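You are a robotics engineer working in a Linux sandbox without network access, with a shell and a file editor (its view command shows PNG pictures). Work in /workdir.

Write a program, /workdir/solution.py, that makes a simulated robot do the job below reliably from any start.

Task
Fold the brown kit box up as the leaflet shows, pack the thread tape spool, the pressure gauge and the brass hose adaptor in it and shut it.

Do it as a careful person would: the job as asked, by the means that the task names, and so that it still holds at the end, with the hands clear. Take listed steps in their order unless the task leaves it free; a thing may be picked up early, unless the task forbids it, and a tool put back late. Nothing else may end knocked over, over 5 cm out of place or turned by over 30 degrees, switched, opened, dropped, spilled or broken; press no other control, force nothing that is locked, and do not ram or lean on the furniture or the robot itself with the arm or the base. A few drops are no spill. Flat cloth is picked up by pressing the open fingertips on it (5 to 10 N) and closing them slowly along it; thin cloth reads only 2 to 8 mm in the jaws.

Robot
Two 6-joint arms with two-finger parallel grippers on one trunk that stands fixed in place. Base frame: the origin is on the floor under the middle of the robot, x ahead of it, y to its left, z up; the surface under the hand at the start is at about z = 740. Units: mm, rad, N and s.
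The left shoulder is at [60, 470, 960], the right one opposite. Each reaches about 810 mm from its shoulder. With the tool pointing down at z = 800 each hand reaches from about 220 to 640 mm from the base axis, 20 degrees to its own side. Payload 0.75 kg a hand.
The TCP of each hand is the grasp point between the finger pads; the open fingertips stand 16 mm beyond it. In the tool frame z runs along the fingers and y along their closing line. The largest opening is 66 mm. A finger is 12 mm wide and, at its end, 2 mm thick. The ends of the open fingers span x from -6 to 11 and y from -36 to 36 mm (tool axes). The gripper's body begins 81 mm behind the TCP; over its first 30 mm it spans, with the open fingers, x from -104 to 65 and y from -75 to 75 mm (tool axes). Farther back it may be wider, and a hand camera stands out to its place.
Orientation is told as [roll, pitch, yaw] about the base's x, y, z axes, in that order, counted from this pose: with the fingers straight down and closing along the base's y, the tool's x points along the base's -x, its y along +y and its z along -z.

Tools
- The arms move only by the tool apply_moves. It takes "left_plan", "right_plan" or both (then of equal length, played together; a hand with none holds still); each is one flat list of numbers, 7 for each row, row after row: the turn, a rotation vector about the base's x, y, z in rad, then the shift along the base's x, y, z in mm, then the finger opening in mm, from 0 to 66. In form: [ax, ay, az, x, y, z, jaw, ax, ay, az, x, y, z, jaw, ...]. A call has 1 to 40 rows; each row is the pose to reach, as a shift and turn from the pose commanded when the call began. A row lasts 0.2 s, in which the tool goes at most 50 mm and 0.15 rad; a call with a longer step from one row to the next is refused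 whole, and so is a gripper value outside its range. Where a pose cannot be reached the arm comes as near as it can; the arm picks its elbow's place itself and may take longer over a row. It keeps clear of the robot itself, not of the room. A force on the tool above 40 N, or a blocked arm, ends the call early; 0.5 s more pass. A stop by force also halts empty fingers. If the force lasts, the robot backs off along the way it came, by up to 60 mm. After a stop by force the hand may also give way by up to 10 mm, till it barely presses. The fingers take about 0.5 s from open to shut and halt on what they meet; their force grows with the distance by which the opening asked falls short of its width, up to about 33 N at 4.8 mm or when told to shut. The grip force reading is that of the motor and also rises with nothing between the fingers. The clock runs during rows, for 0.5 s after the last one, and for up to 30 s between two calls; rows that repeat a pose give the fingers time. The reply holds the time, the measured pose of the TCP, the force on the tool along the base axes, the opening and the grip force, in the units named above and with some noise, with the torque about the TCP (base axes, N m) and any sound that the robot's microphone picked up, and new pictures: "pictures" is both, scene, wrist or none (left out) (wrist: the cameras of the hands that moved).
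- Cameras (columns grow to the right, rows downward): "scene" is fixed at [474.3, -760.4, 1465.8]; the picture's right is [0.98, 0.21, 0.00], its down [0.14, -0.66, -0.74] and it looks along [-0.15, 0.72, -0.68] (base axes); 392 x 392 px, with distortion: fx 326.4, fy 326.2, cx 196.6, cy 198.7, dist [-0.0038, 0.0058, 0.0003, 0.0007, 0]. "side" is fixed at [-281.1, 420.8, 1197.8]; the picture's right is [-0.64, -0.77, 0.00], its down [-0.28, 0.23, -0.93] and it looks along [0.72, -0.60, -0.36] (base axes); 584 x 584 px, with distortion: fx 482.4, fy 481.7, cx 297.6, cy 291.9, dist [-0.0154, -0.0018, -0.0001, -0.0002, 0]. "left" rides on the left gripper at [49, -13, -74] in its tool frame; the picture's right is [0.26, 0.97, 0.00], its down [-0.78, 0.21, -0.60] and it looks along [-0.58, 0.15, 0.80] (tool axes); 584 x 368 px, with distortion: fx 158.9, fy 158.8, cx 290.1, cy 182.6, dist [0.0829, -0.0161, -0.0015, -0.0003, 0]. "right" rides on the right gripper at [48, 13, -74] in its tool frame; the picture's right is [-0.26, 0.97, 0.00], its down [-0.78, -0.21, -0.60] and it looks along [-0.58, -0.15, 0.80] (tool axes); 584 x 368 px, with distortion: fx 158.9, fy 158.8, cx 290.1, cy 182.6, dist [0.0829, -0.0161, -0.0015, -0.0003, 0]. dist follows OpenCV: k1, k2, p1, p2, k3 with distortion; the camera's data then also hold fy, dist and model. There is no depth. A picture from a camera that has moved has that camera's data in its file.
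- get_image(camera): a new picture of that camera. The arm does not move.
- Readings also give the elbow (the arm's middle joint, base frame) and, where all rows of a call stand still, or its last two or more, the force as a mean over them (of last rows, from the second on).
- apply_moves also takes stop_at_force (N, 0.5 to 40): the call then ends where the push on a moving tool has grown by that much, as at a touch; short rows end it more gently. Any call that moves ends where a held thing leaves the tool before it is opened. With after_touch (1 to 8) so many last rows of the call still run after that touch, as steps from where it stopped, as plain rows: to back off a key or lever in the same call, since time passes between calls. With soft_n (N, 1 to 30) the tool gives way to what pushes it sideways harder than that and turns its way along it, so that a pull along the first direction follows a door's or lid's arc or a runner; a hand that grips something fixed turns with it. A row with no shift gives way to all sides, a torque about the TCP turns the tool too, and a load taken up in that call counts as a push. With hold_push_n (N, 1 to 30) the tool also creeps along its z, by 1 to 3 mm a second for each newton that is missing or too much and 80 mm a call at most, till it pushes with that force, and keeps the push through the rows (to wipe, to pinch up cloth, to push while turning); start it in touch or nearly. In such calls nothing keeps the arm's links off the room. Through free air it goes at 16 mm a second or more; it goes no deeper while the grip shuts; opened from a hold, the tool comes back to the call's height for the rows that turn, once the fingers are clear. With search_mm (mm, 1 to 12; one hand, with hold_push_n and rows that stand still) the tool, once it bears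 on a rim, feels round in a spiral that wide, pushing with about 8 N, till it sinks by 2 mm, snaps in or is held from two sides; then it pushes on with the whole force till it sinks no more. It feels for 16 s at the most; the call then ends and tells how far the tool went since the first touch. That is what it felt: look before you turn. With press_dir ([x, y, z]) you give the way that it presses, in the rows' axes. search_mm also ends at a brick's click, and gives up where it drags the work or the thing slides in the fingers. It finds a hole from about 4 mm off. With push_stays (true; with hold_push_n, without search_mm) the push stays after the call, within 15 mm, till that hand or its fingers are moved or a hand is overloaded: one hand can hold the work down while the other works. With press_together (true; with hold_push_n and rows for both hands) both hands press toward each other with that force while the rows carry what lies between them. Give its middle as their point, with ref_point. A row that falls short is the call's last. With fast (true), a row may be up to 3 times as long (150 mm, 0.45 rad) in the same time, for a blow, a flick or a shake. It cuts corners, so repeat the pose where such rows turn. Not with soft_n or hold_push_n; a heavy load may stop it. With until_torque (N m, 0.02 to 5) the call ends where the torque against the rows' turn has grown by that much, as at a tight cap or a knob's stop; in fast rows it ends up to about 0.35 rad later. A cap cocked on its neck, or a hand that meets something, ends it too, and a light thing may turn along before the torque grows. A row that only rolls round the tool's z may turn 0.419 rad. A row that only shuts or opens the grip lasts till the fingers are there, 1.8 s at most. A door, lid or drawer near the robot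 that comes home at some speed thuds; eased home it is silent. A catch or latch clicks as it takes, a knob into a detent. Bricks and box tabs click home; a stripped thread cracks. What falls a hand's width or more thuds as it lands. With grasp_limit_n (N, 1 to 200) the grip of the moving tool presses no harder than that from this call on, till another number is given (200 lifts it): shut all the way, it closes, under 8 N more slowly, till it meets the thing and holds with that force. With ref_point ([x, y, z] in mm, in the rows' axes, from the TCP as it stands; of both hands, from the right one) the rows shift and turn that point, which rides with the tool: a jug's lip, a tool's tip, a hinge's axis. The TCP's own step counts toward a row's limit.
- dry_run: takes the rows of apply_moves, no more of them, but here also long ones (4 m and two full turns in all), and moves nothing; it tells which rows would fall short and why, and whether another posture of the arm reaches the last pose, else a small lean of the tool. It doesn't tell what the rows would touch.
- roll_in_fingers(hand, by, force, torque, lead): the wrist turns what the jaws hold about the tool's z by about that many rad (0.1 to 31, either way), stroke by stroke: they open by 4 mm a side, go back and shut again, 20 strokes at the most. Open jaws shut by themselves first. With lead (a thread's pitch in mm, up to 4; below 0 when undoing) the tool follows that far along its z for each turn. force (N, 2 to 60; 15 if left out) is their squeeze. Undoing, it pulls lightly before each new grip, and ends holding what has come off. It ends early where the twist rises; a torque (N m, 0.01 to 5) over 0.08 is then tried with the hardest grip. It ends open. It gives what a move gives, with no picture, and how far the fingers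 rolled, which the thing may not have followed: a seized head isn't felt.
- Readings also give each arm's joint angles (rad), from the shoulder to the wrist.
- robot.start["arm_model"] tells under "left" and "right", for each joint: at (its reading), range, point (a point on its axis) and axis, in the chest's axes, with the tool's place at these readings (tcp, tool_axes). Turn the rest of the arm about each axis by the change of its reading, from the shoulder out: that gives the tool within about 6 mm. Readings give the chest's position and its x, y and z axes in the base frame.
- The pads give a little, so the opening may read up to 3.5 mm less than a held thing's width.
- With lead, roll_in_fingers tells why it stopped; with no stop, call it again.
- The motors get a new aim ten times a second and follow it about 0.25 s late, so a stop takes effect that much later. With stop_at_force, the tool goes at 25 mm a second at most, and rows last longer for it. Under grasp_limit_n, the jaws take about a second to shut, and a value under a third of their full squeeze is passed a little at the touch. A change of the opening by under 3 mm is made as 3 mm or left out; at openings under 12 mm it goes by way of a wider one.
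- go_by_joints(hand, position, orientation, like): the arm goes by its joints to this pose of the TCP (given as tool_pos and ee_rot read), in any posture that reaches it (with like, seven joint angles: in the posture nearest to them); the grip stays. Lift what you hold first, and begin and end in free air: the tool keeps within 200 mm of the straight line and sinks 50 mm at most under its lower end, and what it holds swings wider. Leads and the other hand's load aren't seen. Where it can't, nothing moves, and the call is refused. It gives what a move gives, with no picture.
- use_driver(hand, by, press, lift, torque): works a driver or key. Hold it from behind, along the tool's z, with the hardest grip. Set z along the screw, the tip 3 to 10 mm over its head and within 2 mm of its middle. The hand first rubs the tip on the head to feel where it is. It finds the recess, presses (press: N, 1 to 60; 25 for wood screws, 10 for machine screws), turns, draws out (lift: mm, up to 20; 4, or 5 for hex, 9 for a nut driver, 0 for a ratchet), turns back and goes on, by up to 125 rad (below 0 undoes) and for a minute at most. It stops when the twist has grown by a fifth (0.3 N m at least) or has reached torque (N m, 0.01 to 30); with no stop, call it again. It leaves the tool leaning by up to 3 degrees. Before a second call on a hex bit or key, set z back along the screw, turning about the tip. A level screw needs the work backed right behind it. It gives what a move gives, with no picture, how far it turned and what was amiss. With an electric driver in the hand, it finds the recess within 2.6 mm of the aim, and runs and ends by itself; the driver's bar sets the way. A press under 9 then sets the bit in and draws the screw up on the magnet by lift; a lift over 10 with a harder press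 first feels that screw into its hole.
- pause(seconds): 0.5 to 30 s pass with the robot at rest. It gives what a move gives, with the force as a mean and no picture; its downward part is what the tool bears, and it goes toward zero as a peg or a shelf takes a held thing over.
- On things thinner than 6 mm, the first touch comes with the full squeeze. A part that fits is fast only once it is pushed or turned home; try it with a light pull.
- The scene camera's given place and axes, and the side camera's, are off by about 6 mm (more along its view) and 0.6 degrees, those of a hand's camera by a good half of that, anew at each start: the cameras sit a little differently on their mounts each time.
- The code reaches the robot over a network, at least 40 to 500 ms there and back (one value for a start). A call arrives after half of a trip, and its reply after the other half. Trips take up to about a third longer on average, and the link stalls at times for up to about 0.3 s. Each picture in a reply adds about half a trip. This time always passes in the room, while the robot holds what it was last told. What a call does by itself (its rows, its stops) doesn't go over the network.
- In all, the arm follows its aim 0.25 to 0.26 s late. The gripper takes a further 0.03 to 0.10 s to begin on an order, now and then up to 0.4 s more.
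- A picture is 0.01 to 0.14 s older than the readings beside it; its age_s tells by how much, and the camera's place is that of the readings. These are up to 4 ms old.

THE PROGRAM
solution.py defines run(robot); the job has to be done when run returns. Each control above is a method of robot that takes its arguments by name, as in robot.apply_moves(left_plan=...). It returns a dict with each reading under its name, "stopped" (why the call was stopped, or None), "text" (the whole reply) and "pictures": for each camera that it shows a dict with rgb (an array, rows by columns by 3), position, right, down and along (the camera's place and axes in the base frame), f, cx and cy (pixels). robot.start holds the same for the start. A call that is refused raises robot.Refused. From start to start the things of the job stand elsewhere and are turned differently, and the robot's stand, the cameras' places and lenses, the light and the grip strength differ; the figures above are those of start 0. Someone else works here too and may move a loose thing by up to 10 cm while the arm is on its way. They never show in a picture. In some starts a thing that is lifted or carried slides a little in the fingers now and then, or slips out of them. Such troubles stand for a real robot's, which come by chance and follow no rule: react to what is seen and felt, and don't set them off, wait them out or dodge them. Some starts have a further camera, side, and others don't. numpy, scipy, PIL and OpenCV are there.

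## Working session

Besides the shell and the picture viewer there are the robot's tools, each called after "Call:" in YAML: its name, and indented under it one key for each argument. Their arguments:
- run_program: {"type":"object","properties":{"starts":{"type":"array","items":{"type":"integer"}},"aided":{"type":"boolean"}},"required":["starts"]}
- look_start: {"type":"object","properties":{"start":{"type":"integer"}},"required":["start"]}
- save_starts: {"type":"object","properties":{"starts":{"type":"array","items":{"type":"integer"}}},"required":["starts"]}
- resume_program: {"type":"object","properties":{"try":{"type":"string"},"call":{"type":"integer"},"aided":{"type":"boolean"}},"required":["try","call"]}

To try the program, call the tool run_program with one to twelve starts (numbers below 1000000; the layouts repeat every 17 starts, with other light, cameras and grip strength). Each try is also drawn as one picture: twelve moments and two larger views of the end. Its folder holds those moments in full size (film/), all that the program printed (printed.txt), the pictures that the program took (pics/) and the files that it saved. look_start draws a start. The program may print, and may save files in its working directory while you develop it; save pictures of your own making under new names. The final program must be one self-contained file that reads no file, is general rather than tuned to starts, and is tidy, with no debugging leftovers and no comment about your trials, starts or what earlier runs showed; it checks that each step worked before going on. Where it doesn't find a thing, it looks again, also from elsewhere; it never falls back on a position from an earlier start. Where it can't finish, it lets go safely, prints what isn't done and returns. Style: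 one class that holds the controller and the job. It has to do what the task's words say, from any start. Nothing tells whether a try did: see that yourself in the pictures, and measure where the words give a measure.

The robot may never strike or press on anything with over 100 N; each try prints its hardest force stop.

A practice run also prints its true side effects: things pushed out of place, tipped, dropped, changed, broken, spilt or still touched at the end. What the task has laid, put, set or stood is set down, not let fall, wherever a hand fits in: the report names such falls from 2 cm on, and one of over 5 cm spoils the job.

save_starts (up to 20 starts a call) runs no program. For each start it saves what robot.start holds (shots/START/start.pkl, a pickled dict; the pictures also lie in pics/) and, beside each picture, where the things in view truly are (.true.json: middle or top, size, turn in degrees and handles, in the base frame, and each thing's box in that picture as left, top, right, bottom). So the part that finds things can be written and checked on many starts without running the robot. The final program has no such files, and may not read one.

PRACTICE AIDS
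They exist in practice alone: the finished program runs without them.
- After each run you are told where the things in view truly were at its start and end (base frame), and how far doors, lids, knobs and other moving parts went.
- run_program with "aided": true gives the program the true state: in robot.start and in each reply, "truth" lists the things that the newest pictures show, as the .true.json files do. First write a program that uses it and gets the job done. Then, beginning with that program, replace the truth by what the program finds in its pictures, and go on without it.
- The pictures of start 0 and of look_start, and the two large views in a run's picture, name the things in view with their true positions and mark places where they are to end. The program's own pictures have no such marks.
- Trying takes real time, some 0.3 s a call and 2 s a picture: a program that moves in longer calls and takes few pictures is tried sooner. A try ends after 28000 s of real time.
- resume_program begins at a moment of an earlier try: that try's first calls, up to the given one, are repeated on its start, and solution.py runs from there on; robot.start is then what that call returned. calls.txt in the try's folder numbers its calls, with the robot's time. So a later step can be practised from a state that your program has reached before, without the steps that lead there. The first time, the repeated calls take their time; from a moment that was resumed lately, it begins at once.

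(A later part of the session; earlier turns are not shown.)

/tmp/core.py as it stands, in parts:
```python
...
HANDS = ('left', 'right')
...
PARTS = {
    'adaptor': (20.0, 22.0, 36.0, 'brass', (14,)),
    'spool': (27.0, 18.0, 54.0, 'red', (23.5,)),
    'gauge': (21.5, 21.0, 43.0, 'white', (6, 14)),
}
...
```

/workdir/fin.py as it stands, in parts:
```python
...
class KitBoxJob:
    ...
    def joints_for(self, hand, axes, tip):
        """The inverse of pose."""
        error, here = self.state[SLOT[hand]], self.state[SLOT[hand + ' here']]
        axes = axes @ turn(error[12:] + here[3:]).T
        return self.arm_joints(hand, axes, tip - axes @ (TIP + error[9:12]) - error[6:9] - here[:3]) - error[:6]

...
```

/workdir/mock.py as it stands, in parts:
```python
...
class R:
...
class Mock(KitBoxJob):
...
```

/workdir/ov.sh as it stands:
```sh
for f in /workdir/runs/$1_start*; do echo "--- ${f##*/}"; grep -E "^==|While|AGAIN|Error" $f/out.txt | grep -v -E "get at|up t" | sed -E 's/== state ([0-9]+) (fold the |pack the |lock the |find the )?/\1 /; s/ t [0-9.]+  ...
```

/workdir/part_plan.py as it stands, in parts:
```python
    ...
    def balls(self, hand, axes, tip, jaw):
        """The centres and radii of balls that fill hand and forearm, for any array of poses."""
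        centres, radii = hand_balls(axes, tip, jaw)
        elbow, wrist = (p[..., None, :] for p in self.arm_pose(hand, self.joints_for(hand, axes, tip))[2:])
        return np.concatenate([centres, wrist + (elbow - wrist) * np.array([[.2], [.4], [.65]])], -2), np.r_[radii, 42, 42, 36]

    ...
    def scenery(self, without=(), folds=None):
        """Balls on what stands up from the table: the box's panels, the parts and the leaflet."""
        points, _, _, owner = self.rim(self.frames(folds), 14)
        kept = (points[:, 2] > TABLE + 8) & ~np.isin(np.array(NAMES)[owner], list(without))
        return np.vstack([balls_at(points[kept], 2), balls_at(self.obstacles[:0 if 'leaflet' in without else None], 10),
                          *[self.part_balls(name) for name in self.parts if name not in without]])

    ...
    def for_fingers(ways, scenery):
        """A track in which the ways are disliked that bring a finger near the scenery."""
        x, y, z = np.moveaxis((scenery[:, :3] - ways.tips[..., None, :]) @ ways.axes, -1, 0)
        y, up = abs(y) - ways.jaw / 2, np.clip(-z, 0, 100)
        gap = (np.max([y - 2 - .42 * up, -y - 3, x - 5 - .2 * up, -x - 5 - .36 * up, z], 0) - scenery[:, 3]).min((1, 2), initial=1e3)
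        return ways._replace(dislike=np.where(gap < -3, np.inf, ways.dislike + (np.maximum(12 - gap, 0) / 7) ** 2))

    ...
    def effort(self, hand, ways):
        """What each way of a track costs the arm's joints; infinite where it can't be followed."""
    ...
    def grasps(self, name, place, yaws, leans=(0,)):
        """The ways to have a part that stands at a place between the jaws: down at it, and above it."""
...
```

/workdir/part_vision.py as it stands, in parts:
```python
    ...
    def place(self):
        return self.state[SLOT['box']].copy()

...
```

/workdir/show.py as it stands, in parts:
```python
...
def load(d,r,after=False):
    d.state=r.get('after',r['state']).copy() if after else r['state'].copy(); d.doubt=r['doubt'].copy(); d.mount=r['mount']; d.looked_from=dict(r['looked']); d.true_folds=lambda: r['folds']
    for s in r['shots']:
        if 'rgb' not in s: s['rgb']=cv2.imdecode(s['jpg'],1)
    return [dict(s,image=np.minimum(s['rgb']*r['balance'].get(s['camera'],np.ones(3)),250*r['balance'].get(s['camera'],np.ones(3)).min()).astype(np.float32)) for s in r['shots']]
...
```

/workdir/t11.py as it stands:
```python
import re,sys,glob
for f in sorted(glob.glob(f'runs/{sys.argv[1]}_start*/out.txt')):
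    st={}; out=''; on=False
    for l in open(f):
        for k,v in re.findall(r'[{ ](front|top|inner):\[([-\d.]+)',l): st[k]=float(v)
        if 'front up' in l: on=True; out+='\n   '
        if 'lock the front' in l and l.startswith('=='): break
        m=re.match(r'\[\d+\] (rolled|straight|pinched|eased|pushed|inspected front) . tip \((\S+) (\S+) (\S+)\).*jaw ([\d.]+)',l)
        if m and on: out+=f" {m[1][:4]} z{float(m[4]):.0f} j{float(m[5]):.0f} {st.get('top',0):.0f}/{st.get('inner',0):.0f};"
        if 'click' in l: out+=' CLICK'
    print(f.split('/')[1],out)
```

```bash
cd /workdir; cat > t33.py <<'EOF'
from mock import *
import pickle
st=pickle.load(open('runs/067_start45/state14.pkl','rb'))
d=Mock.__new__(Mock); d.__dict__.update(st); d.log=''; d.robot=R({})
print(d.parts, d.place(), d.obstacles[[0,13,-14,-1]])
d.parts['spool']=np.array([693,106,0.])
name='spool'
yaws=np.radians(range(0,360,15))
for hand in HANDS:
  for lean in (0,10,20,30,40,50,60,70):
    for sg in (1,-1):
      ways=d.for_fingers(d.grasps(name,d.parts[name],yaws,[sg*lean]),d.scenery([name]))
      e=d.effort(hand,ways)
      c,r=d.balls(hand,ways.axes,ways.tips,ways.jaw)
      room=d.room(c,r,(),d.scenery(PARTS),True).min(1)
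      ok=np.isfinite(e)
      if ok.any(): print(hand,sg*lean,[(round(np.degrees(y)),round(a,1),round(b)) for y,a,b in zip(yaws[ok],e[ok],room[ok])])
EOF
python3 t33.py; cat runs/067_start45/calls.txt | head -30 | cut -c1-200
```

```text
{'adaptor': array([437.6, -65.1,   0. ]), 'spool': array([645.6, 130.7,   0. ]), 'gauge': array([615.8, -83.8,   3.1])} [397.5 117.5   1.7] [[ 372.1  516.5  740. ]
 [ 472.1  607.3 1005. ]
 [ 654.5  205.7  740. ]
 [ 754.5  296.4 1005. ]]
1 1.5 s apply_moves
2 3.2 s apply_moves
3 5.8 s apply_moves
4 8.7 s apply_moves
5 8.8 s get_image
6 9.0 s get_image
7 13.2 s apply_moves
8 19.5 s apply_moves
9 21.4 s apply_moves
10 26.4 s apply_moves
11 30.1 s apply_moves
12 36.4 s apply_moves
13 38.3 s apply_moves
14 43.5 s apply_moves
15 54.7 s apply_moves
16 55.8 s apply_moves
17 59.5 s apply_moves
18 64.4 s apply_moves
19 64.5 s get_image
20 64.7 s get_image
21 67.2 s apply_moves
22 67.5 s get_image
23 67.7 s get_image
24 67.9 s get_image
25 68.1 s get_image
26 68.3 s get_image
27 68.5 s get_image
28 69.8 s apply_moves
29 72.1 s apply_moves
30 72.2 s get_image
```

```bash
cd /workdir; cat > t33.py <<'EOF'
from mock import *
import pickle
np.set_printoptions(precision=2)
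st=pickle.load(open('runs/067_start45/state14.pkl','rb'))
d=Mock.__new__(Mock); d.__dict__.update(st); d.log=''; d.robot=R({})
d.parts['spool']=np.array([693,106,0.])
name='spool'; print(d.shoulder)
yaws=np.radians(range(0,360,15))
for hand in ['left']:
  for lean in (30,40,50,60,70):
    for sg in (1,-1):
      ways=d.for_fingers(d.grasps(name,d.parts[name],yaws,[sg*lean]),d.scenery([name]))
      q=d.joints_for(hand,ways.axes,ways.tips)
      c,r=d.balls(hand,ways.axes,ways.tips,ways.jaw)
      room=d.room(c,r,(),d.scenery(PARTS),True).min(1)
      for i in np.argsort(-q[:,:,2].min(1))[:2]: print(sg*lean,np.degrees(yaws[i]).round(),q[i,0],q[i,1],ways.dislike[i].round(1),room[i].round())
EOF
python3 t33.py; python3 - <<'EOF'
import pickle
s=pickle.load(open('/workdir/shots/0/start.pkl','rb'))
print(s['arm_model']['left']['range'])
EOF
grep -n "aside\|out of reach" runs/06[2-7]*/out.txt | cut -c1-200 | head -60
```

```text
{'left': array([ 59.9, 470. , 959.9]), 'right': array([  59.9, -470. ,  959.9])}
30 240.0 [ -0.54   1.42 -17.74   0.07   0.11   3.14] [ -0.54   1.31 -18.59   0.02   1.06   3.18] 1.1 -32.0
30 225.0 [ -0.49   1.42 -21.72  -2.94   2.21   0.42] [ -0.49   1.31 -22.55  -2.97   1.27   0.26] 5.2 -42.0
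-30 60.0 [ -0.53   1.41 -23.97  -0.13   0.06   0.19] [ -0.53   1.3  -25.21   0.01   1.41   0.05] 2.2 -37.0
-30 75.0 [ -0.57   1.41 -27.59   2.88   2.61   2.69] [ -0.57   1.3  -28.82   3.01   1.28   2.97] 2.2 -42.0
40 240.0 [-0.54  1.26  0.59  0.03  0.61  3.18] [-0.54  1.13  0.62  0.02  0.71  3.18] 2.0 18.0
40 225.0 [-0.47  1.31  0.49 -0.3   0.71 -2.6 ] [-0.47  1.18  0.52 -0.27  0.8  -2.64] inf 8.0
-40 60.0 [-0.53  1.3   0.49  0.01  0.67  0.06] [-0.53  1.17  0.52  0.01  0.77  0.06] 4.1 22.0
-40 75.0 [-0.59  1.38  0.34  0.3   0.79 -0.41] [-0.59  1.24  0.39  0.28  0.88 -0.37] 4.0 30.0
50 240.0 [-0.54  1.17  0.88  0.04  0.24  3.16] [-0.54  1.02  0.93  0.03  0.34  3.17] 4.9 -9.0
50 225.0 [-0.46  1.2   0.81 -0.73  0.39 -2.17] [-0.46  1.06  0.86 -0.59  0.47 -2.32] inf -9.0
-50 60.0 [-0.53  1.18  0.84 -0.01  0.27  0.08] [-0.53  1.03  0.88 -0.    0.37  0.07] 6.6 14.0
-50 75.0 [-0.6   1.21  0.77  0.7   0.42 -0.81] [-0.6   1.07  0.82  0.58  0.49 -0.68] 6.2 14.0
60 240.0 [-0.54  1.16  1.02  3.1   0.11  0.1 ] [-0.54  1.    1.1   1.24  0.02  1.96] 7.8 -36.0
60 225.0 [-0.45  1.19  0.96 -1.64  0.32 -1.26] [-0.45  1.03  1.03 -1.36  0.32 -1.55] inf -36.0
-60 60.0 [-0.53  1.16  1.   -3.01  0.08  3.07] [-0.53  1.    1.07 -0.24  0.05  0.31] 11.9 -4.0
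-60 75.0 [-0.62  1.19  0.94  1.59  0.31 -1.71] [-0.62  1.03  1.01  1.31  0.32 -1.41] 9.0 -4.0
70 240.0 [-0.54  1.19  1.08  3.14  0.38  0.06] [-0.54  1.02  1.18  3.14  0.3   0.06] inf -63.0
70 225.0 [-0.44  1.22  1.01 -2.26  0.46 -0.64] [-0.44  1.05  1.12 -2.13  0.42 -0.78] inf -63.0
-70 60.0 [-0.53  1.18  1.08 -3.1   0.36  3.17] [-0.53  1.01  1.17 -3.09  0.28  3.16] inf -21.0
-70 75.0 [-0.63  1.21  1.01  2.28  0.45 -2.39] [-0.63  1.04  1.11  2.13  0.4  -2.23] 12.2 -21.0
[[-3.05433, 3.05433], [-1.81514, 1.22173], [0.0, 0.0], [0.03491, 3.10669], [-3.05433, 3.05433], [-1.8326, 2.19911], [-3.05433, 3.05433]]
runs/062_start20/out.txt:19:[18] aside gauge right 3.5 (498.9 -60.9 0.2) (601.7 -319.6 745.7)
runs/062_start20/out.txt:30:[28] aside adaptor right 3.7 (320.9 -7.3 0.0) (540.0 -240.0 744.0)
runs/062_start20/out.txt:37:[38] aside spool left 9.3 (542.9 187.6 0.0) (360.3 -81.2 745.7)
runs/062_start20/out.txt:172:[214] aside spool left 6.3 (357.0 -84.1 0.0) (561.2 239.8 745.7)
runs/062_start20/out.txt:369:[465] aside spool left 19.8 (560.3 238.5 0.0) (480.0 100.0 744.0)
runs/062_start20/out.txt:376:[477] aside spool right 12.3 (482.4 97.6 0.0) (541.0 -218.9 747.2)
runs/062_start20/out.txt:408:[512] aside gauge right 0.8 (606.3 -310.8 0.6) (540.0 -220.0 744.0)
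runs/062_start20/out.txt:415:[522] aside gauge right 0.2 (539.1 -218.9 0.8) (540.0 -220.0 744.0)
runs/062_start20/out.txt:430:[536] aside gauge right 4.6 (541.6 -217.1 0.8) (320.0 -20.0 744.0)
runs/062_start21/out.txt:17:[18] aside spool right 3.8 (485.8 -53.8 0.0) (600.7 -299.8 744.9)
runs/062_start21/out.txt:56:[81] aside gauge right 7.0 (577.6 -95.8 nan) (542.8 -200.1 747.2)
runs/062_start21/out.txt:67:[92] aside adaptor left 6.5 (399.8 -0.2 0.0) (320.8 640.7 744.9)
runs/062_start21/out.txt:184:[240] aside gauge right 9.6 (551.9 -200.6 -0.4) (681.7 -380.4 745.7)
runs/062_start21/out.txt:358:[452] aside spool right 6.5 (600.9 -298.0 0.0) (300.0 20.0 744.0)
runs/062_start22/out.txt:43:[44] aside gauge right 0.6 (554.0 -224.4 2.7) (560.0 -400.0 744.0)
runs/062_start22/out.txt:345:[430] aside adaptor right 1.7 (247.3 -322.7 0.0) (317.5 -279.2 746.5)
runs/062_start27/out.txt:15:[18] aside adaptor right 6.0 (525.6 -34.0 0.0) (601.8 -299.4 745.7)
runs/062_start27/out.txt:24:[28] aside spool left 10.7 (601.8 75.3 0.0) (440.3 -101.5 747.2)
runs/062_start27/out.txt:52:[60] aside gauge right 4.4 (384.0 -20.7 1.1) (540.0 -220.0 744.0)
runs/062_start27/out.txt:223:[301] aside spool right 11.0 (440.3 -111.5 0.0) (380.0 -80.0 744.0)
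runs/062_start28/out.txt:17:[18] aside spool left 16.4 (644.9 132.9 0.0) (381.3 -140.8 747.2)
runs/062_start28/out.txt:26:[29] aside gauge right 8.2 (608.2 -87.1 3.1) (602.7 -320.4 747.2)
runs/062_start28/out.txt:130:[170] aside adaptor right 3.5 (435.3 -62.9 0.0) (540.0 -220.0 744.0)
runs/062_start28/out.txt:259:[337] aside spool right 9.8 (373.3 -146.8 0.0) (640.4 -378.9 745.7)
runs/062_start29/out.txt:113:[143] aside adaptor right 0.9 (391.8 -212.7 0.0) (400.0 -380.0 744.0)
runs/062_start32/out.txt:19:[18] aside gauge right 1.4 (248.7 -254.0 1.2) (378.3 -379.7 745.7)
runs/063_start21/out.txt:15:[18] aside spool right 5.6 (485.1 -53.8 0.0) (560.6 -199.6 744.9)
runs/063_start21/out.txt:34:[46] aside gauge right 11.1 (616.0 -114.7 -1.5) (682.0 -278.8 746.5)
runs/064_start17/out.txt:20:While trying to get at the gauge: the gauge is out of reach.
runs/064_start18/out.txt:212:[267] aside gauge right 1.0 (280.2 -317.8 1.0) (439.4 -420.4 743.5)
runs/064_start19/out.txt:155:[190] aside spool right 1.2 (268.2 -299.8 0.0) (399.6 -400.0 743.3)
runs/064_start19/out.txt:341:[400] aside adaptor right 1.5 (393.0 -35.6 0.0) (480.3 -380.5 745.2)
runs/064_start19/out.txt:372:[431] aside spool right 4.9 (333.5 -63.5 0.0) (419.6 -378.8 748.7)
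runs/064_start19/out.txt:401:[461] aside adaptor right 2.8 (382.5 -63.6 0.0) (499.8 -379.9 749.7)
runs/064_start23/out.txt:15:[21] aside adaptor right 3.9 (503.3 -51.3 0.0) (601.7 -300.8 745.7)
runs/064_start23/out.txt:25:[33] aside spool right 3.8 (589.1 -179.3 0.0) (541.2 -220.5 747.3)
runs/064_start23/out.txt:34:[43] aside gauge left 16.6 (619.8 52.4 -2.5) (562.8 220.1 747.2)
runs/064_start23/out.txt:147:[174] aside spool right 10.0 (543.9 -220.7 0.0) (660.9 -381.1 746.6)
runs/064_start23/out.txt:304:[381] aside adaptor right 18.1 (606.9 -304.3 0.0) (400.8 -100.2 746.0)
runs/064_start23/out.txt:329:[421] aside adaptor right 17.9 (396.4 -104.2 0.0) (399.8 -99.3 742.0)
runs/064_start23/out.txt:386:While trying to pack the adaptor: the adaptor is out of reach.
runs/064_start23/out.txt:397:[529] aside adaptor right 17.9 (401.4 -102.0 0.0) (400.2 -100.8 745.9)
runs/064_start25/out.txt:120:[135] aside gauge right 1.1 (305.8 -219.6 -1.0) (540.2 -400.5 742.7)
runs/064_start25/out.txt:179:[225] aside adaptor right 1.1 (476.2 -212.7 0.0) (440.0 -479.9 744.2)
runs/064_start25/out.txt:227:   [290] ! left hand out of reach, approached as far as the arm can: row 6 (row 6: the arm would meet the other arm; short by 4.0 mm and 0.0 rad)
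runs/064_start25/out.txt:228:While trying to fold the wing-: a move ended early (out of reach, approached as far as the arm can: row 6 (row 6: the arm would meet the other arm; short by 4.0 mm and 0.0
runs/064_start25/out.txt:242:[310] aside spool right 0.8 (436.7 -362.7 0.0) (540.0 -520.0 743.9)
runs/064_start30/out.txt:15:[18] aside spool right 3.8 (571.6 -115.6 0.0) (601.2 -300.5 746.9)
runs/064_start30/out.txt:24:[28] aside gauge left 8.8 (588.4 69.8 -1.9) (420.3 -82.3 746.5)
runs/064_start30/out.txt:78:[98] aside gauge right 4.3 (415.8 -77.4 -2.2) (520.0 -220.0 744.1)
runs/064_start30/out.txt:199:[252] aside gauge right 4.7 (520.2 -222.7 -2.6) (559.2 -201.4 740.1)
runs/064_start31/out.txt:175:[219] aside adaptor right 1.0 (404.0 -234.4 0.0) (460.7 -401.0 741.2)
runs/064_start33/out.txt:13:[18] aside adaptor right 2.2 (231.3 -222.0 0.0) (358.0 -378.4 746.3)
runs/064_start33/out.txt:140:[164] aside gauge right 0.9 (340.2 -229.1 -3.0) (500.8 -379.9 742.1)
runs/064_start33/out.txt:180:[230] aside spool right 0.9 (424.0 -295.1 0.0) (419.8 -459.5 742.6)
runs/067_start34/out.txt:17:[18] aside gauge right 1.7 (627.6 -258.4 -2.1) (581.5 -359.7 744.0)
runs/067_start37/out.txt:17:[18] aside gauge right 4.0 (508.0 -65.3 0.2) (581.6 -280.8 745.7)
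runs/067_start37/out.txt:28:[28] aside adaptor right 4.4 (331.6 -11.3 0.0) (520.0 -199.0 741.5)
runs/067_start37/out.txt:35:[38] aside spool left 15.0 (547.1 186.7 0.0) (401.4 -100.3 747.4)
runs/067_start37/out.txt:163:[202] aside spool left 8.3 (392.1 -106.3 0.0) (380.9 400.8 748.7)
```

```bash
cd /workdir; sh ov.sh 067 | fold -w 250; python3 t11.py 067
```

```text
--- 067_start34
14 things;46 side+;71 side-;88 fe-;105 be+;124 fe+;143 be-;[179] AGAIN;[200] AGAIN;227 front wall;249 flap;270 wing-;304 wing+;328 raise the lid;345 adaptor;358 spool;369 gauge;370 check the contents;398 shut the lid;

--- 067_start36
14 things;37 side+;70 side-;88 fe-;102 be+;120 be-;138 fe+;[172] AGAIN;[195] AGAIN;219 front wall;253 flap;274 wing+;306 wing-;325 raise the lid;337 adaptor;348 spool;359 gauge;360 check the contents;392 shut the lid;

--- 067_start37
14 things;91 side-;116 side+;136 fe+;158 be+;171 be-;191 fe-;[241] AGAIN;266 front wall;291 flap;326 wing-;347 wing+;371 raise the lid;387 adaptor;410 spool;421 gauge;422 check the contents;454 shut the lid;

--- 067_start38
14 things;!!the side- was not under the finger.;116 side-;142 side+;159 fe+;180 be+;197 fe-;221 be-;!!row 11 (right hand): the arm was blocked (hand on something outside);!!row 11 (right hand): the arm was blocked (hand on something outside);[377] AG
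AIN;404 front wall;425 flap;[450] AGAIN;[474] AGAIN;[498] AGAIN;525 wing+;560 wing-;583 raise the lid;599 adaptor;624 spool;651 gauge;652 check the contents;686 shut the lid;

--- 067_start40
14 things;68 side+;[108] AGAIN;123 side-;137 be+;152 be-;168 fe-;188 fe+;[226] AGAIN;[253] AGAIN;277 front wall;303 flap;324 wing+;354 wing-;374 raise the lid;390 adaptor;405 spool;429 gauge;430 check the contents;462 shut the lid;

--- 067_start41
14 things;40 side+;66 side-;82 fe-;99 fe+;113 be-;132 be+;[175] AGAIN;[198] AGAIN;222 front wall;250 flap;[274] AGAIN;294 wing-;331 wing+;357 raise the lid;374 adaptor;385 spool;396 gauge;397 check the contents;425 shut the lid;

--- 067_start43
14 things;!!the side- was not under the finger.;75 side-;[103] AGAIN;[127] AGAIN;[151] AGAIN;[177] AGAIN;197 side+;215 be-;228 fe-;241 fe+;263 be+;[294] AGAIN;[322] AGAIN;[348] AGAIN;[371] AGAIN;[404] AGAIN;429 front wall;456 flap;483 wing+;522 wing-
;541 raise the lid;558 adaptor;571 spool;582 gauge;583 check the contents;611 shut the lid;

--- 067_start44
14 things;59 side+;102 side-;116 be+;128 be-;144 fe-;164 fe+;[222] AGAIN;[252] AGAIN;[285] AGAIN;[318] AGAIN;[351] AGAIN;376 front wall;397 flap;427 wing+;461 wing-;480 raise the lid;522 adaptor;533 spool;!!row 9 (left hand): the held thing left the 
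tool;587 gauge;588 check the contents;620 shut the lid;

--- 067_start45
14 things;

067_start34 
    roll z30 j43 98/13; stra z22 j34 98/42; pinc z24 j19 96/64;
    roll z26 j43 80/43; stra z21 j34 83/57; pinc z22 j17 86/79;
    roll z26 j43 73/53; stra z21 j34 79/64; pinc z22 j13 75/96; ease z21 j13 75/96; ease z19 j8 71/109; CLICK push z16 j9 81/99;
067_start36 
    roll z30 j44 98/16; stra z23 j33 98/38; pinc z24 j18 95/65;
    roll z27 j43 72/52; stra z20 j33 83/59; pinc z23 j15 80/88;
    roll z26 j41 58/68; stra z20 j33 70/73; pinc z20 j8 70/108; CLICK push z16 j9 80/100;
067_start37 
    roll z27 j44 98/18; stra z19 j34 98/44; pinc z21 j19 90/73;
    roll z26 j42 78/48; stra z17 j33 84/63; pinc z18 j8 79/101; CLICK push z12 j9 79/101;
067_start38 
    roll z26 j41 90/30; stra z20 j34 98/40; pinc z21 j18 88/76;
    roll z27 j42 74/50; stra z17 j34 80/64; pinc z20 j8 72/108; CLICK push z6 j9 80/100;
067_start40 
    roll z24 j42 98/20; stra z20 j34 98/42; pinc z21 j19 94/67;
    roll z24 j43 78/48; stra z20 j34 81/60; pinc z22 j16 83/83;
    roll z26 j42 67/59; stra z21 j33 72/70; pinc z23 j8 72/108; CLICK push z18 j9 80/100;
067_start41 
    roll z28 j43 98/17; stra z22 j32 98/40; pinc z23 j19 96/64;
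    roll z27 j43 80/44; stra z22 j34 80/60; pinc z23 j17 87/77;
    roll z27 j43 74/51; stra z19 j32 78/67; pinc z19 j8 71/110; CLICK push z9 j9 81/100;
067_start43 
    roll z26 j41 96/19; stra z22 j33 98/36; pinc z23 j18 98/62;
    roll z24 j43 82/43; stra z20 j34 87/54; pinc z22 j18 92/69;
    roll z24 j41 71/57; stra z20 j34 84/57; pinc z22 j17 84/80; ease z18 j17 84/80; ease z18 j17 84/80; push z15 j18 84/80; push z6 j20 84/80; push z-2 j22 84/80;
    roll z24 j43 68/57; stra z21 j32 68/74; pinc z23 j8 71/109; CLICK push z18 j9 81/99;
067_start44 
    roll z30 j44 98/13; stra z25 j32 98/38; pinc z22 j19 98/62;
    roll z27 j43 80/41; stra z22 j34 85/55; pinc z20 j19 95/65;
    roll z26 j43 79/45; stra z23 j35 82/56; pinc z20 j19 95/65; ease z20 j19 95/65; ease z20 j19 95/65; push z20 j19 95/65; push z14 j21 95/65; push z-1 j26 95/65;
    roll z26 j41 76/51; stra z23 j34 82/58; pinc z20 j18 90/72; ease z19 j18 90/72; ease z19 j18 90/72; push z18 j18 90/72; push z8 j22 90/72; push z-1 j24 90/72;
    roll z26 j40 74/54; stra z21 j34 74/66; pinc z19 j17 84/81; ease z18 j17 84/81; ease z18 j17 84/81; push z17 j17 84/81; push z6 j20 84/81; push z-1 j22 84/81;
    roll z26 j41 66/63; stra z20 j34 71/72; pinc z20 j14 75/97; ease z18 j9 70/110; CLICK push z16 j9 80/100;
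067_start45 
```

```bash
cd /workdir; cat lg.sh; sh lg.sh 067_start38 185 400 230 '\] (watch|tour|DONE|carry|search|state)' | head -150
```

```text
# lg.sh RUN from to [width]
awk -v a=$2 -v b=$3 '{ if (match($0,/^ *\[[0-9]+\]/)) {s=substr($0,RSTART,RLENGTH); gsub(/[^0-9]/,"",s); n=s+0} if (n>=a && n<=b) print }' /workdir/runs/$1/out.txt | grep -v -E "${5:-\] (watch|tour|DONE)}" | sed -E 's/ box \([^)]*\)//; s/\.0\b//g' | cut -c1-${4:-210}
[190] turned r tip (-67 -18.6 35) miss (-4.3 12.5 -2.7) F (13.9 8.4 -7.3) jaw 2 (5.7 1.2 1.7) {back:[-5.9 0] lid:[4.6 -0] side-:[85.8 93.9] front ear-:[150.2 -42.7]}
[197] measure front ear- 85 12.8 12.8 88.5
[197] inspected front ear- l tip (30 20.4 82.2) miss (1.6 0 0.9) F (-5.4 7.4 1.6) jaw 0 (-0.4 0 0.3) {back:[-1.1 -0] lid:[0.8 -0] side-:[86.3 94.1] front ear-:[88.5 84.9]}
== state 197 fold the front ear- t 538.7 cpu 37
[197] team inf None [None None]
[197] place (396.6 92 0.6) [2 [(427.6 123 0.8)]] 13
[197] shift left (396.6 92 0.6) (427.6 123 0.8)
[202] team 0.9 left [4 83]
[213] turned l tip (-60.1 28.7 39.1) miss (2.5 -2.4 1.4) F (1.5 5.5 -0.6) jaw 1.8 (-2.1 1 0.9) {front:[-6.2 -0] back ear-:[146.9 -40.6]}
[218] measure back ear- 85 8.3 2.3 86.5
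[221] measure back ear- 85 11.9 11.9 86.5
[221] inspected back ear- l tip (27.4 12.9 91.5) miss (-0.5 -1.2 2.5) F (-5.3 13.5 2.1) jaw 0 (-0.7 0.3 0.7) {front:[0 -0] side-:[86.2 93.9] back ear-:[86.5 85.5]}
== state 221 fold the back ear- t 613.8 cpu 44
[225] measure front ear+ 90 9.3 9.3 86.6
[225] inspected front ear+ r tip (3.7 -3.7 115.8) miss (0.2 -0.8 -3.3) F (13 5 -3.2) jaw 0 (-0.9 0.4 0.7) {side-:[86.2 93.9]}
== state 225 keep the front ear+ up t 624 cpu 45
[227] measure back ear+ 85 13.6 13.6 86.2
[227] inspected back ear+ l tip (-1.9 4.5 120.4) miss (-3.4 -0.6 2.1) F (4.8 13.2 0.5) jaw 0 (-0.6 -0.1 0.2) {side-:[86.2 93.9]}
== state 227 keep the back ear+ up t 635 cpu 46
[228] measure front ear- 85 13.3 13.3 88.5
[228] inspected front ear- l tip (32 1.7 79.9) miss (1.8 -1 -2) F (3.4 -10 -3.7) jaw 0 (0.3 0.2 1) {side-:[86.2 93.9]}
== state 228 keep the front ear- up t 640.5 cpu 47
[228] team inf None [None None]
[228] place (426.3 120.2 0.8) [6 [(395.3 58.2 0.6)]] 26
[229] part gauge (497.1 -114.9 -0.1) 0.9 1 (508 -116 -0.2)
[230] part gauge (496.2 -115.8 -0.1) 0.9 1 (508 -116 -0.2)
[232] gripped r tip (-121.7 -214 4.8) miss (2.2 0.4 0.5) F (-6.4 0.5 2.7) jaw 40.8 (0.3 0.2 1) {side-:[86.2 93.9]}
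[232] aside gauge right 10.4 (496.2 -115.8 -0.1) (641.8 -281.5 745.7)
[237] put r tip (-147.1 -432.9 3.5) miss (-0.4 -1.2 -0.8) F (-9 2.9 4.8) jaw 40.8 (0.3 0.2 1) {side-:[86.2 93.9]}
[239] part gauge (639.8 -282.6 -0.5) 0.8 1 (651 -286 -0.6)
[239] shift left (426.3 120.2 0.8) (395.3 58.2 0.6)
[243] team 4.5 right [13 1967]
[244] part spool (557.8 -191.5 0) 0.8 1 (562 -192 -3.5)
[245] part spool (556.9 -192.4 0) 0.7 1 (562 -192 -3.5)
[247] gripped r tip (1.1 -297.6 4.8) miss (2.1 1.3 0.8) F (-1.7 -0.1 1.9) jaw 52 (-0.4 1 0.7) {side-:[91.9 93.9]}
[247] aside spool right 11.8 (556.9 -192.4 0) (601.3 -180.7 745.5)
[252] put r tip (42.3 -312.9 4.3) miss (0.3 -1.1 0.3) F (-11.1 -0.3 4.6) jaw 51.8 (-0.4 1 0.7) {}
[254] part spool (601.3 -182.9 0) 0.7 1 (606 -183 -3.5)
[254] team 3.8 right [13 1967]
[261] at edge r tip (1.5 -154.9 -1.1) miss (-2.9 2.5 -4.1) F (-9.3 -12.6 5.3) jaw 31.2 (-0.7 -1.8 -0) {}
[263] lifted r tip (-5.2 -98.4 69.9) miss (-9.6 26.3 -5.3) F (0.8 -0.5 -4.9) jaw 29.8 (-1.7 -1.8 -0) {inner:[-0.3 -0]}
[264] measure front 0 -1 -1 0.7
[264] rest r tip (4.2 -192.2 48.8) miss (-0.6 -0.7 0.8) F (0.9 -0.2 3.6) jaw 29.8 (-1.9 -2 0.1) {}
[267] at edge r tip (3.7 -153.7 -1.2) miss (-0.7 3.7 -4.3) F (-6.1 -13.2 7.3) jaw 31.6 (-1.9 -3 -0.9) {}
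[269] lifted r tip (-4.5 -104.4 66.2) miss (-8.8 20.3 -9) F (2.4 -1.8 -5.3) jaw 30 (-1.9 -3 -0.9) {front:[34.2 0] top:[33.7 -0] inner:[8.4 -0]}
[270] measure front 21 -15.5 -15.5 11.9
[270] rest r tip (1 -192.4 47.2) miss (0.1 0.7 -1) F (1.6 1.4 2.4) jaw 29.8 (-2.2 -2.4 0.1) {front:[11.9 5.3] top:[16.5 -0] inner:[0.8 -0]}
   [272] stopped stopped in row 11 (right hand): the arm was blocked (hand on something outside); the commanded pose is now the measured one [-0.4, 2.9, 5.2] [0, 0.1, 2.5]
While trying to lock the front wall: a move ended early (stopped in row 11 (right hand): the arm was blocked (hand on something outside); the commanded pose is now the measured one).
[282] part adaptor (323.8 630.1 0) 0.9 2 (324 636 -1.4)
[284] part spool (603.8 -181.6 0) 1.9 2 (606 -183 -3.5)
[286] part gauge (637.3 -269.5 nan) 0.3 2 (651 -286 -0.6)
[287] part gauge (642.4 -283.8 -0.5) 0.9 1 (651 -286 -0.6)
[289] team 7.4 right [13 1967]
[289] place (399.6 96 0.6) [7.1 []] 35
[298] at edge r tip (-0.6 -153.4 1.1) miss (-4.9 3.2 -10.5) F (-10.1 -11.1 4.9) jaw 31.6 (-1.3 0.2 0.5) {front:[-0 7.3] top:[12.9 5.2]}
[300] lifted r tip (-6.2 -97.8 68.4) miss (-10.5 20.6 -12.4) F (0.4 -1.9 -5.6) jaw 30.2 (-2.3 0.2 -0.5) {front:[44.2 7.3] top:[28.3 5.2] inner:[5.6 4.4]}
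[301] measure front 21 -10.6 -10.6 17.6
[301] rest r tip (2.6 -192.8 62.8) miss (0.2 -1.3 0.2) F (1.5 1.1 3.1) jaw 30 (-1.4 1 -0.3) {front:[17.6 4] top:[16.8 5.2] inner:[1.2 4.4]}
   [303] stopped stopped in row 11 (right hand): the arm was blocked (hand on something outside); the commanded pose is now the measured one [1, -0.8, 2.5] [-4.3, -4.3, 0.6]
While trying to lock the front wall: a move ended early (stopped in row 11 (right hand): the arm was blocked (hand on something outside); the commanded pose is now the measured one).
[313] part adaptor (324.3 630.1 0) 0.9 2 (324 636 -1.4)
[315] part spool (603.6 -181.6 0) 1.9 2 (606 -183 -3.5)
[317] part gauge (636 -270.4 nan) 0.3 2 (651 -286 -0.6)
[318] part gauge (641.8 -282.9 -0.5) 0.9 1 (651 -286 -0.6)
[320] team 13.1 right [15 1967]
[320] place (403.3 125.9 0.6) [10.3 [(434.3 1.9 0.6)]] 26
[321] part spool (601.1 -183.1 0) 0.7 1 (606 -183 -3.5)
[322] part spool (601.3 -183.8 0) 0.7 1 (606 -183 -3.5)
[324] gripped r tip (-24.5 -367.2 7.1) miss (2.8 0.1 2.1) F (-1.4 0.2 3.4) jaw 51.2 (1.3 1.9 1) {front:[8.8 8] top:[13.3 16.5]}
[324] aside spool right 15.6 (601.3 -183.8 0) (661.4 -180 746.4)
[329] put r tip (22.4 -402 6.6) miss (0.6 -2.3 1.6) F (4.7 -0.7 5.3) jaw 51.2 (1.3 1.9 1) {}
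[331] part spool (663.7 -182.9 0) 0.5 1 (667 -182 -3.5)
[333] part spool (664.8 -180.7 0) 1.5 2 (667 -182 -3.5)
[333] shift left (403.3 125.9 0.6) (434.3 1.9 0.6)
[337] team 7.9 right [13 1967]
[344] at edge r tip (-2.2 -151.4 5) miss (-6.9 4.4 -11.2) F (-5.7 -10.6 5.6) jaw 31.6 (-1.4 -0.4 0.2) {front:[-0.1 7.7] top:[16.5 16]}
[346] lifted r tip (-1.8 -96.3 73.2) miss (-6.4 18.1 -10.5) F (-0.1 -2.2 -6) jaw 30.2 (-2.4 -0.4 0.2) {front:[46.5 7.7] top:[26.9 16] inner:[5.1 -2.3]}
[347] measure front 18 -3.5 -3.5 18.9
[347] rest r tip (3 -188.8 70.1) miss (-0.4 0.5 0.5) F (-8.6 2.1 1.3) jaw 30 (-1.7 -0.7 0.5) {front:[18.9 4.1] top:[16.8 16] inner:[1.3 -2.4]}
[350] at edge r tip (-0.7 -152.1 2.2) miss (-5.5 3.8 -14) F (-10.1 -14.2 5.8) jaw 31.8 (-1.7 -0.7 0.5) {front:[-0.1 4.1] top:[14.6 16]}
[352] lifted r tip (-1.4 -96.4 71.1) miss (-6.1 18 -12.6) F (1.2 -1.6 -4.7) jaw 30.2 (-1.7 0.3 -0.5) {front:[46.8 4.1] top:[26.3 16] inner:[4.7 -2.4]}
[353] measure front 21 -3.6 -3.6 19.6
[353] rest r tip (4.1 -190.3 69.6) miss (-0 -0.7 0.1) F (-10.7 2.2 1.8) jaw 30 (-0.8 0.6 -0.6) {front:[19.6 3.9] top:[17 15.9] inner:[1.3 -2.4]}
[356] at edge r tip (-1.5 -152.5 2.6) miss (-6.2 3.5 -13.5) F (-10.9 -12.9 4.7) jaw 31.8 (-0.8 0.6 -0.6) {front:[-0.1 3.9] top:[14.6 15.9]}
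[358] lifted r tip (-1.7 -96.1 71.5) miss (-6.4 18.5 -12.1) F (2.1 -0.9 -5.7) jaw 30.2 (-0.8 0.6 -0.6) {front:[46.4 3.9] top:[26.7 15.9] inner:[4.9 -2.4]}
[359] measure front 18 2.5 2.5 18.9
[359] rest r tip (5.1 -191.1 68.6) miss (-0.6 -0.5 -0.5) F (-10.5 1.7 1.8) jaw 30 (-1.4 0.9 -0.8) {front:[18.9 19.1] top:[17 16.6] inner:[1.3 -2]}
[362] front up r tip (-0.7 -71.6 64.8) miss (-0.7 6.3 -0.1) F (0.8 -1.1 3.6) jaw 55.6 (-1.4 0.9 -0.8) {front:[90.2 88] top:[27.9 16.6] inner:[5.3 -2] front ear+:[89.8 87.4]}
[364] rolled r tip (-2.7 -49.1 25.8) miss (-2.7 -1.3 -6.1) F (-7 -3 4.2) jaw 41.4 (-1.4 0.9 -0.8) {top:[89.9 48] inner:[30 20]}
[368] alone r tip (-2.3 -48.4 25.5) miss (-2.3 -0.6 -6.4) F (-4 -0.8 3.9) jaw 41.4 (-1.4 -0.1 -0.8) {top:[92 48]}
[370] straight r tip (-1.3 -49.3 20) miss (-1.3 1.8 -2.8) F (-8.5 -1.3 5.4) jaw 34 (-0.4 -1.1 -0.8) {top:[98.1 48] inner:[39.7 20]}
[373] pinched r tip (-0.1 -57.1 21.4) miss (-0.1 6.9 0.4) F (7.6 2.5 -0.8) jaw 17.6 (-1.4 -1.1 -0.8) {top:[88 48] inner:[75.6 48] back:[1.4 -0]}
[377] AGAIN lock the front wall
[377] team 8.6 right [13 1967]
[377] place (438.2 7.9 0.6) [8.3 []] 56
[387] front up r tip (4.4 -41.8 55.6) miss (-0.3 0.8 -1.6) F (4.3 -7.2 -5.8) jaw 66 (-1.2 1.7 0.5) {top:[56.4 63.1] inner:[40.5 39.8] front ear+:[87.4 87.7]}
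[389] rolled r tip (-4.5 -50.3 26.6) miss (-4.5 -2.5 -5.3) F (-4.7 -2.7 1.2) jaw 41.6 (-1.2 1.7 0.5) {front:[85.3 50] top:[74.3 48] inner:[50.3 20]}
[393] alone r tip (-4.2 -47.2 27.2) miss (-4.2 0.5 -4.7) F (-2.5 -1.1 1) jaw 41.2 (0.8 -2.3 0.5) {}
[395] straight r tip (-3.8 -48.8 16.6) miss (-3.8 2.3 -6.2) F (-8.3 -1 3.4) jaw 34 (-0.2 -1.3 0.5) {top:[80.5 48] inner:[64 20]}
[398] pinched r tip (-0.9 -62.2 20.4) miss (-0.9 1.8 -0.6) F (5.7 0.3 -2.7) jaw 8.2 (-3.2 -1.3 -0.5) {front:[89.9 50] top:[72.5 48] inner:[107.7 48]}
   [399] ! heard: click, click
[400] pushed r tip (-5.2 -63.5 6.3) miss (-4.3 -1.3 -11.1) F (0.3 -1 20.1) jaw 8.8 (-2.2 1.7 -0.5) {top:[80.5 48] inner:[100 48]}
```

```bash
cd /workdir; grep -h -A1 "measure front [0-9]" runs/06[2-7]*/out.txt | grep -v "^--" | sed -E 's/ box \([^)]*\)//; s/tip.*jaw//' | paste - - | cut -c1-190
```

```text
[191] measure front 18.0 -11.0 -11.0 5.8	[191] rest r  29.9 (0.6 -4.8 -0.7) {front:[5.8 19.1] top:[21.4 -0.0] inner:[0.0 -0.0]}
[210] measure front 50.0 58.9 58.9 52.0	[210] inspected front l  0.0 (2.1 1.1 0.7) {front:[52.0 54.0] top:[57.6 67.0] inner:[33.3 42.5] front ear+:[87.4 84.5]}
[248] measure front 50.0 63.9 63.9 52.1	[248] inspected front r  0.0 (0.6 -0.3 -0.2) {front:[52.1 52.8] top:[57.6 51.8] inner:[41.7 52.8] front ear+:[87.7 84.6] front ear-:[88.2 90.0]}
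[278] measure front 50.0 50.9 50.9 52.2	[278] inspected front r  0.0 (0.4 -0.1 -0.5) {front:[52.2 52.0] top:[57.5 52.2] inner:[56.2 61.0] front ear+:[87.6 84.7]}
[300] measure front 90.0 66.0 66.0 89.5	[300] inspected front r  0.0 (-0.0 -0.2 -0.4) {}
[267] measure front 15.0 -6.2 -6.2 9.3	[267] rest r  30.0 (-4.3 -1.3 0.4) {front:[9.3 8.9] top:[15.6 -0.0] inner:[0.2 -0.0]}
[285] measure front 50.0 46.4 46.4 52.2	[285] inspected front r  0.0 (-4.0 0.6 -0.3) {front:[52.2 52.6] top:[57.8 46.0] inner:[36.2 53.4] front ear+:[87.8 85.6]}
[305] measure front 55.0 48.4 48.4 52.2	[305] inspected front r  0.0 (-3.9 0.7 -0.4) {front:[52.2 53.2] top:[57.8 44.8] inner:[48.6 60.7] front ear+:[87.8 85.7] front ear-:[88.1 89.1]}
[333] measure front 90.0 58.5 55.4 89.5	[333] inspected front r  0.0 (-2.4 -0.4 0.4) {}
[170] measure front 15.0 -10.4 -10.4 7.3	[170] rest l  30.0 (4.1 -0.8 0.0) {front:[7.3 3.0] top:[19.0 0.0] inner:[0.9 0.0] side+:[88.6 95.7]}
[176] measure front 21.0 -13.1 -13.1 14.8	[176] rest l  30.0 (3.1 -1.8 0.0) {front:[14.8 3.0] top:[19.8 0.0] inner:[1.5 0.0] side+:[88.6 95.7]}
[195] measure front 5.0 14.3 10.3 8.4	[195] inspected front r  0.0 (4.4 -0.8 0.6) {front:[8.4 8.9] top:[20.3 0.0] side+:[88.6 95.6]}
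[225] measure front 50.0 55.0 51.6 52.0	[225] inspected front r  0.0 (6.8 -0.1 0.2) {front:[52.0 49.1] top:[57.6 66.3] inner:[34.8 33.1] front ear+:[87.4 83.1]}
[246] measure front 50.0 56.9 35.2 52.1	[246] inspected front r  0.0 (6.3 0.0 -0.1) {front:[52.1 50.6] top:[57.7 66.7] inner:[42.8 40.8] front ear+:[87.4 83.3]}
[273] measure front 90.0 60.5 60.5 89.5	[273] inspected front r  0.0 (7.1 -0.4 -0.2) {}
[200] measure front 12.0 -1.0 -1.0 8.5	[200] rest r  29.9 (-3.4 -2.7 -0.7) {front:[8.5 12.8] top:[17.3 -0.0] inner:[0.2 -0.0]}
[242] measure front 100.0 4.8 4.8 39.7	[242] inspected front l  0.0 (0.4 -1.8 0.1) {front:[39.7 101.0] top:[15.5 54.6] inner:[-0.2 55.5]}
[297] measure front 100.0 9.3 9.3 40.6	[297] inspected front l  0.0 (-0.6 -3.6 0.4) {front:[40.6 100.1] top:[16.8 58.9] inner:[0.5 57.0]}
[330] measure front 105.0 9.7 9.7 42.9	[330] inspected front l  0.0 (-0.1 -2.8 0.0) {front:[42.9 101.6] top:[17.1 58.4] inner:[0.6 57.6]}
[379] measure front 100.0 -4.4 -4.4 51.3	[381] watch 129.8 104.8 (0.9 -5.5 -0.0)
[383] measure front 0.0 -15.8 -15.8 51.3	[385] watch 131.2 92.9 (0.9 -2.6 -0.0)
[387] measure front 30.0 -26.4 -26.4 51.3	While trying to lock the front wall: the front cannot be made out.
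[403] measure front 100.0 8.7 8.7 51.3	[403] inspected front l  0.0 (-2.6 1.0 0.9) {front:[51.3 100.7] top:[18.9 51.9] inner:[1.4 52.2] front ear+:[86.3 87.9]}
[452] measure front 100.0 5.9 5.9 51.3	[452] inspected front l  0.0 (-0.9 -1.6 0.1) {front:[51.3 101.4] top:[18.9 51.9] inner:[1.2 53.1] front ear+:[86.3 88.0]}
[219] measure front 15.0 -6.0 -6.0 8.8	[219] rest r  29.9 (-0.6 -4.0 -0.5) {front:[8.8 13.9] top:[16.1 -0.0] inner:[0.3 -0.0]}
[237] measure front 50.0 62.0 41.5 52.0	[237] inspected front l  0.0 (2.6 -1.5 -0.1) {front:[52.0 52.0] top:[57.8 59.8] inner:[34.5 49.4]}
[263] measure front 50.0 44.5 44.5 52.1	[263] inspected front r  0.0 (3.3 -0.1 0.4) {front:[52.1 50.5] top:[58.0 53.4] inner:[47.1 52.7]}
[285] measure front 90.0 66.3 39.3 89.5	[285] inspected front r  0.0 (-2.5 -0.9 0.2) {}
[201] measure front 0.0 6.9 6.9 0.4	[201] rest r  30.0 (0.3 -3.5 -0.9) {}
[207] measure front 9.0 3.9 3.9 9.1	[207] rest r  30.0 (0.3 -3.5 -0.9) {front:[9.1 7.7] top:[4.5 -0.0] inner:[-0.2 -0.0]}
[225] measure front 55.0 48.9 44.5 52.1	[225] inspected front l  0.0 (-3.5 -2.1 -0.9) {front:[52.1 53.7] top:[58.0 55.0] inner:[34.2 37.4]}
[248] measure front 50.0 59.4 59.4 52.1	[248] inspected front r  0.0 (-0.6 -1.2 -1.0) {front:[52.1 51.5] top:[57.9 48.7] inner:[41.1 52.6]}
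[277] measure front 90.0 52.0 52.0 89.5	[277] inspected front l  0.0 (-4.2 -3.7 -0.4) {}
[154] measure front 12.0 5.0 5.0 5.7	[154] rest l  30.0 (4.1 -2.7 0.4) {front:[5.7 10.6] top:[13.3 -0.0] inner:[-0.2 0.0]}
[171] measure front 50.0 56.9 56.9 52.1	[171] inspected front l  0.0 (5.1 -7.5 -0.0) {front:[52.1 49.9] top:[58.0 51.6] inner:[34.2 55.5] front ear+:[87.9 88.8] front ear-:[87.5 88.7]}
[191] measure front 50.0 58.9 58.9 52.2	[191] inspected front l  0.0 (2.4 -5.8 -0.2) {front:[52.2 51.2] top:[58.0 49.7] inner:[44.5 56.6] front ear+:[87.9 88.8] front ear-:[87.5 88.8]}
[215] measure front 85.0 32.4 32.4 89.5	[215] inspected front l  0.0 (4.2 -6.5 0.1) {}
[145] measure front 0.0 8.9 8.9 0.0	[145] rest r  30.0 (-3.9 -4.3 -0.3) {}
[151] measure front 9.0 8.5 8.5 8.7	[151] rest r  30.0 (-4.2 -4.4 -0.4) {front:[8.7 8.1] top:[7.7 -0.0] inner:[-0.3 -0.0]}
[141] measure front 12.0 1.4 1.4 9.8	[141] rest r  30.0 (1.3 4.2 -0.1) {front:[9.8 10.4] top:[2.7 -0.0] inner:[-0.1 -0.0]}
[196] measure front 15.0 0.5 0.5 5.9	[196] rest r  29.8 (1.9 -3.3 -1.6) {front:[5.9 15.0] top:[16.8 -0.0] inner:[-0.1 -0.0]}
[155] measure front 9.0 -4.1 -4.1 10.1	[155] rest r  30.0 (-1.0 -3.0 0.6) {front:[10.1 10.9] top:[-0.5 -0.0] inner:[-0.2 -0.0]}
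[153] measure front 9.0 10.5 10.5 8.5	[153] rest r  29.9 (0.2 -1.4 -0.5) {front:[8.5 10.2] top:[6.4 -0.0] inner:[-0.1 -0.0]}
[224] measure front 9.0 2.0 2.0 7.6	[224] rest r  29.9 (-5.5 5.9 0.4) {front:[7.6 7.9] top:[9.5 -0.0] inner:[-0.1 -0.0]}
[230] measure front 15.0 1.9 1.9 12.7	[230] rest r  29.9 (-3.7 7.2 0.2) {front:[12.7 12.3] top:[11.2 -0.0] inner:[0.4 -0.0]}
[167] measure front 9.0 -1.6 -1.6 8.5	[167] rest r  30.0 (-2.7 -0.9 -0.8) {front:[8.5 6.7] top:[10.1 0.0] inner:[-0.0 0.0]}
[173] measure front 15.0 -7.6 -7.6 14.4	[173] rest r  30.0 (-1.8 -0.3 -1.3) {front:[14.4 12.3] top:[10.9 0.0] inner:[0.7 0.0]}
[185] measure front 9.0 3.0 3.0 8.4	[185] rest r  29.9 (7.1 1.5 -0.8) {front:[8.4 9.2] top:[7.1 -0.0] inner:[-0.3 -0.0]}
[161] measure front 12.0 17.5 17.5 10.4	[161] rest l  29.7 (-2.7 -0.4 0.0) {front:[10.4 10.9] top:[6.7 0.0] inner:[0.0 0.0] back ear+:[87.4 95.0]}
[153] measure front 9.0 -1.0 -1.0 9.7	[153] rest r  29.9 (0.2 3.8 -1.3) {front:[9.7 10.5] top:[1.5 -0.0] inner:[-0.2 -0.0]}
[223] measure front 9.0 -6.0 -6.0 5.2	[223] rest r  29.9 (1.8 -4.0 -2.2) {front:[5.2 9.3] top:[21.3 -0.0] inner:[-0.0 -0.0]}
[264] measure front 0.0 -1.0 -1.0 0.7	[264] rest r  29.8 (-1.9 -2.0 0.1) {}
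[270] measure front 21.0 -15.5 -15.5 11.9	[270] rest r  29.8 (-2.2 -2.4 0.1) {front:[11.9 5.3] top:[16.5 -0.0] inner:[0.8 -0.0]}
[301] measure front 21.0 -10.6 -10.6 17.6	[301] rest r  30.0 (-1.4 1.0 -0.3) {front:[17.6 4.0] top:[16.8 5.2] inner:[1.2 4.4]}
[347] measure front 18.0 -3.5 -3.5 18.9	[347] rest r  30.0 (-1.7 -0.7 0.5) {front:[18.9 4.1] top:[16.8 16.0] inner:[1.3 -2.4]}
[353] measure front 21.0 -3.6 -3.6 19.6	[353] rest r  30.0 (-0.8 0.6 -0.6) {front:[19.6 3.9] top:[17.0 15.9] inner:[1.3 -2.4]}
[359] measure front 18.0 2.5 2.5 18.9	[359] rest r  30.0 (-1.4 0.9 -0.8) {front:[18.9 19.1] top:[17.0 16.6] inner:[1.3 -2.0]}
[208] measure front 12.0 -1.6 -1.6 5.3	[208] rest r  30.1 (2.6 -1.8 -0.7) {front:[5.3 9.9] top:[19.7 -0.0] inner:[-0.1 -0.0]}
[151] measure front 9.0 15.5 15.5 6.7	[151] rest l  29.9 (4.4 3.7 0.4) {front:[6.7 7.7] top:[10.8 0.0] inner:[-0.3 0.0]}
[157] measure front 15.0 0.9 0.9 14.4	[157] rest l  29.9 (4.4 -1.1 0.1) {front:[14.4 13.3] top:[11.7 0.0] inner:[0.6 0.0]}
[280] measure front 0.0 -6.6 -6.6 0.7	[280] rest r  30.0 (0.2 1.7 -0.4) {}
[286] measure front 0.0 -8.6 -8.6 0.5	[286] rest r  30.0 (0.2 2.7 -0.4) {}
[292] measure front 0.0 0.9 0.9 0.4	[292] rest r  30.2 (0.2 2.7 -0.4) {}
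[308] measure front 12.0 -3.3 -3.3 9.4	[308] rest r  30.2 (0.7 1.3 0.0) {front:[9.4 3.0] top:[7.3 0.0] inner:[6.1 0.0]}
[314] measure front 15.0 -9.4 -9.4 11.4	[314] rest r  30.2 (0.7 1.3 0.0) {front:[11.4 3.0] top:[7.5 0.0] inner:[6.4 0.0]}
[320] measure front 15.0 -9.4 -9.4 11.6	[320] rest r  29.6 (0.7 2.3 0.0) {front:[11.6 3.0] top:[7.6 0.0] inner:[6.4 0.0]}
[204] measure front 15.0 -4.5 -4.5 5.2	[204] rest r  29.9 (-3.2 -2.3 -1.3) {front:[5.2 13.7] top:[20.6 -0.0] inner:[0.0 -0.0]}
```

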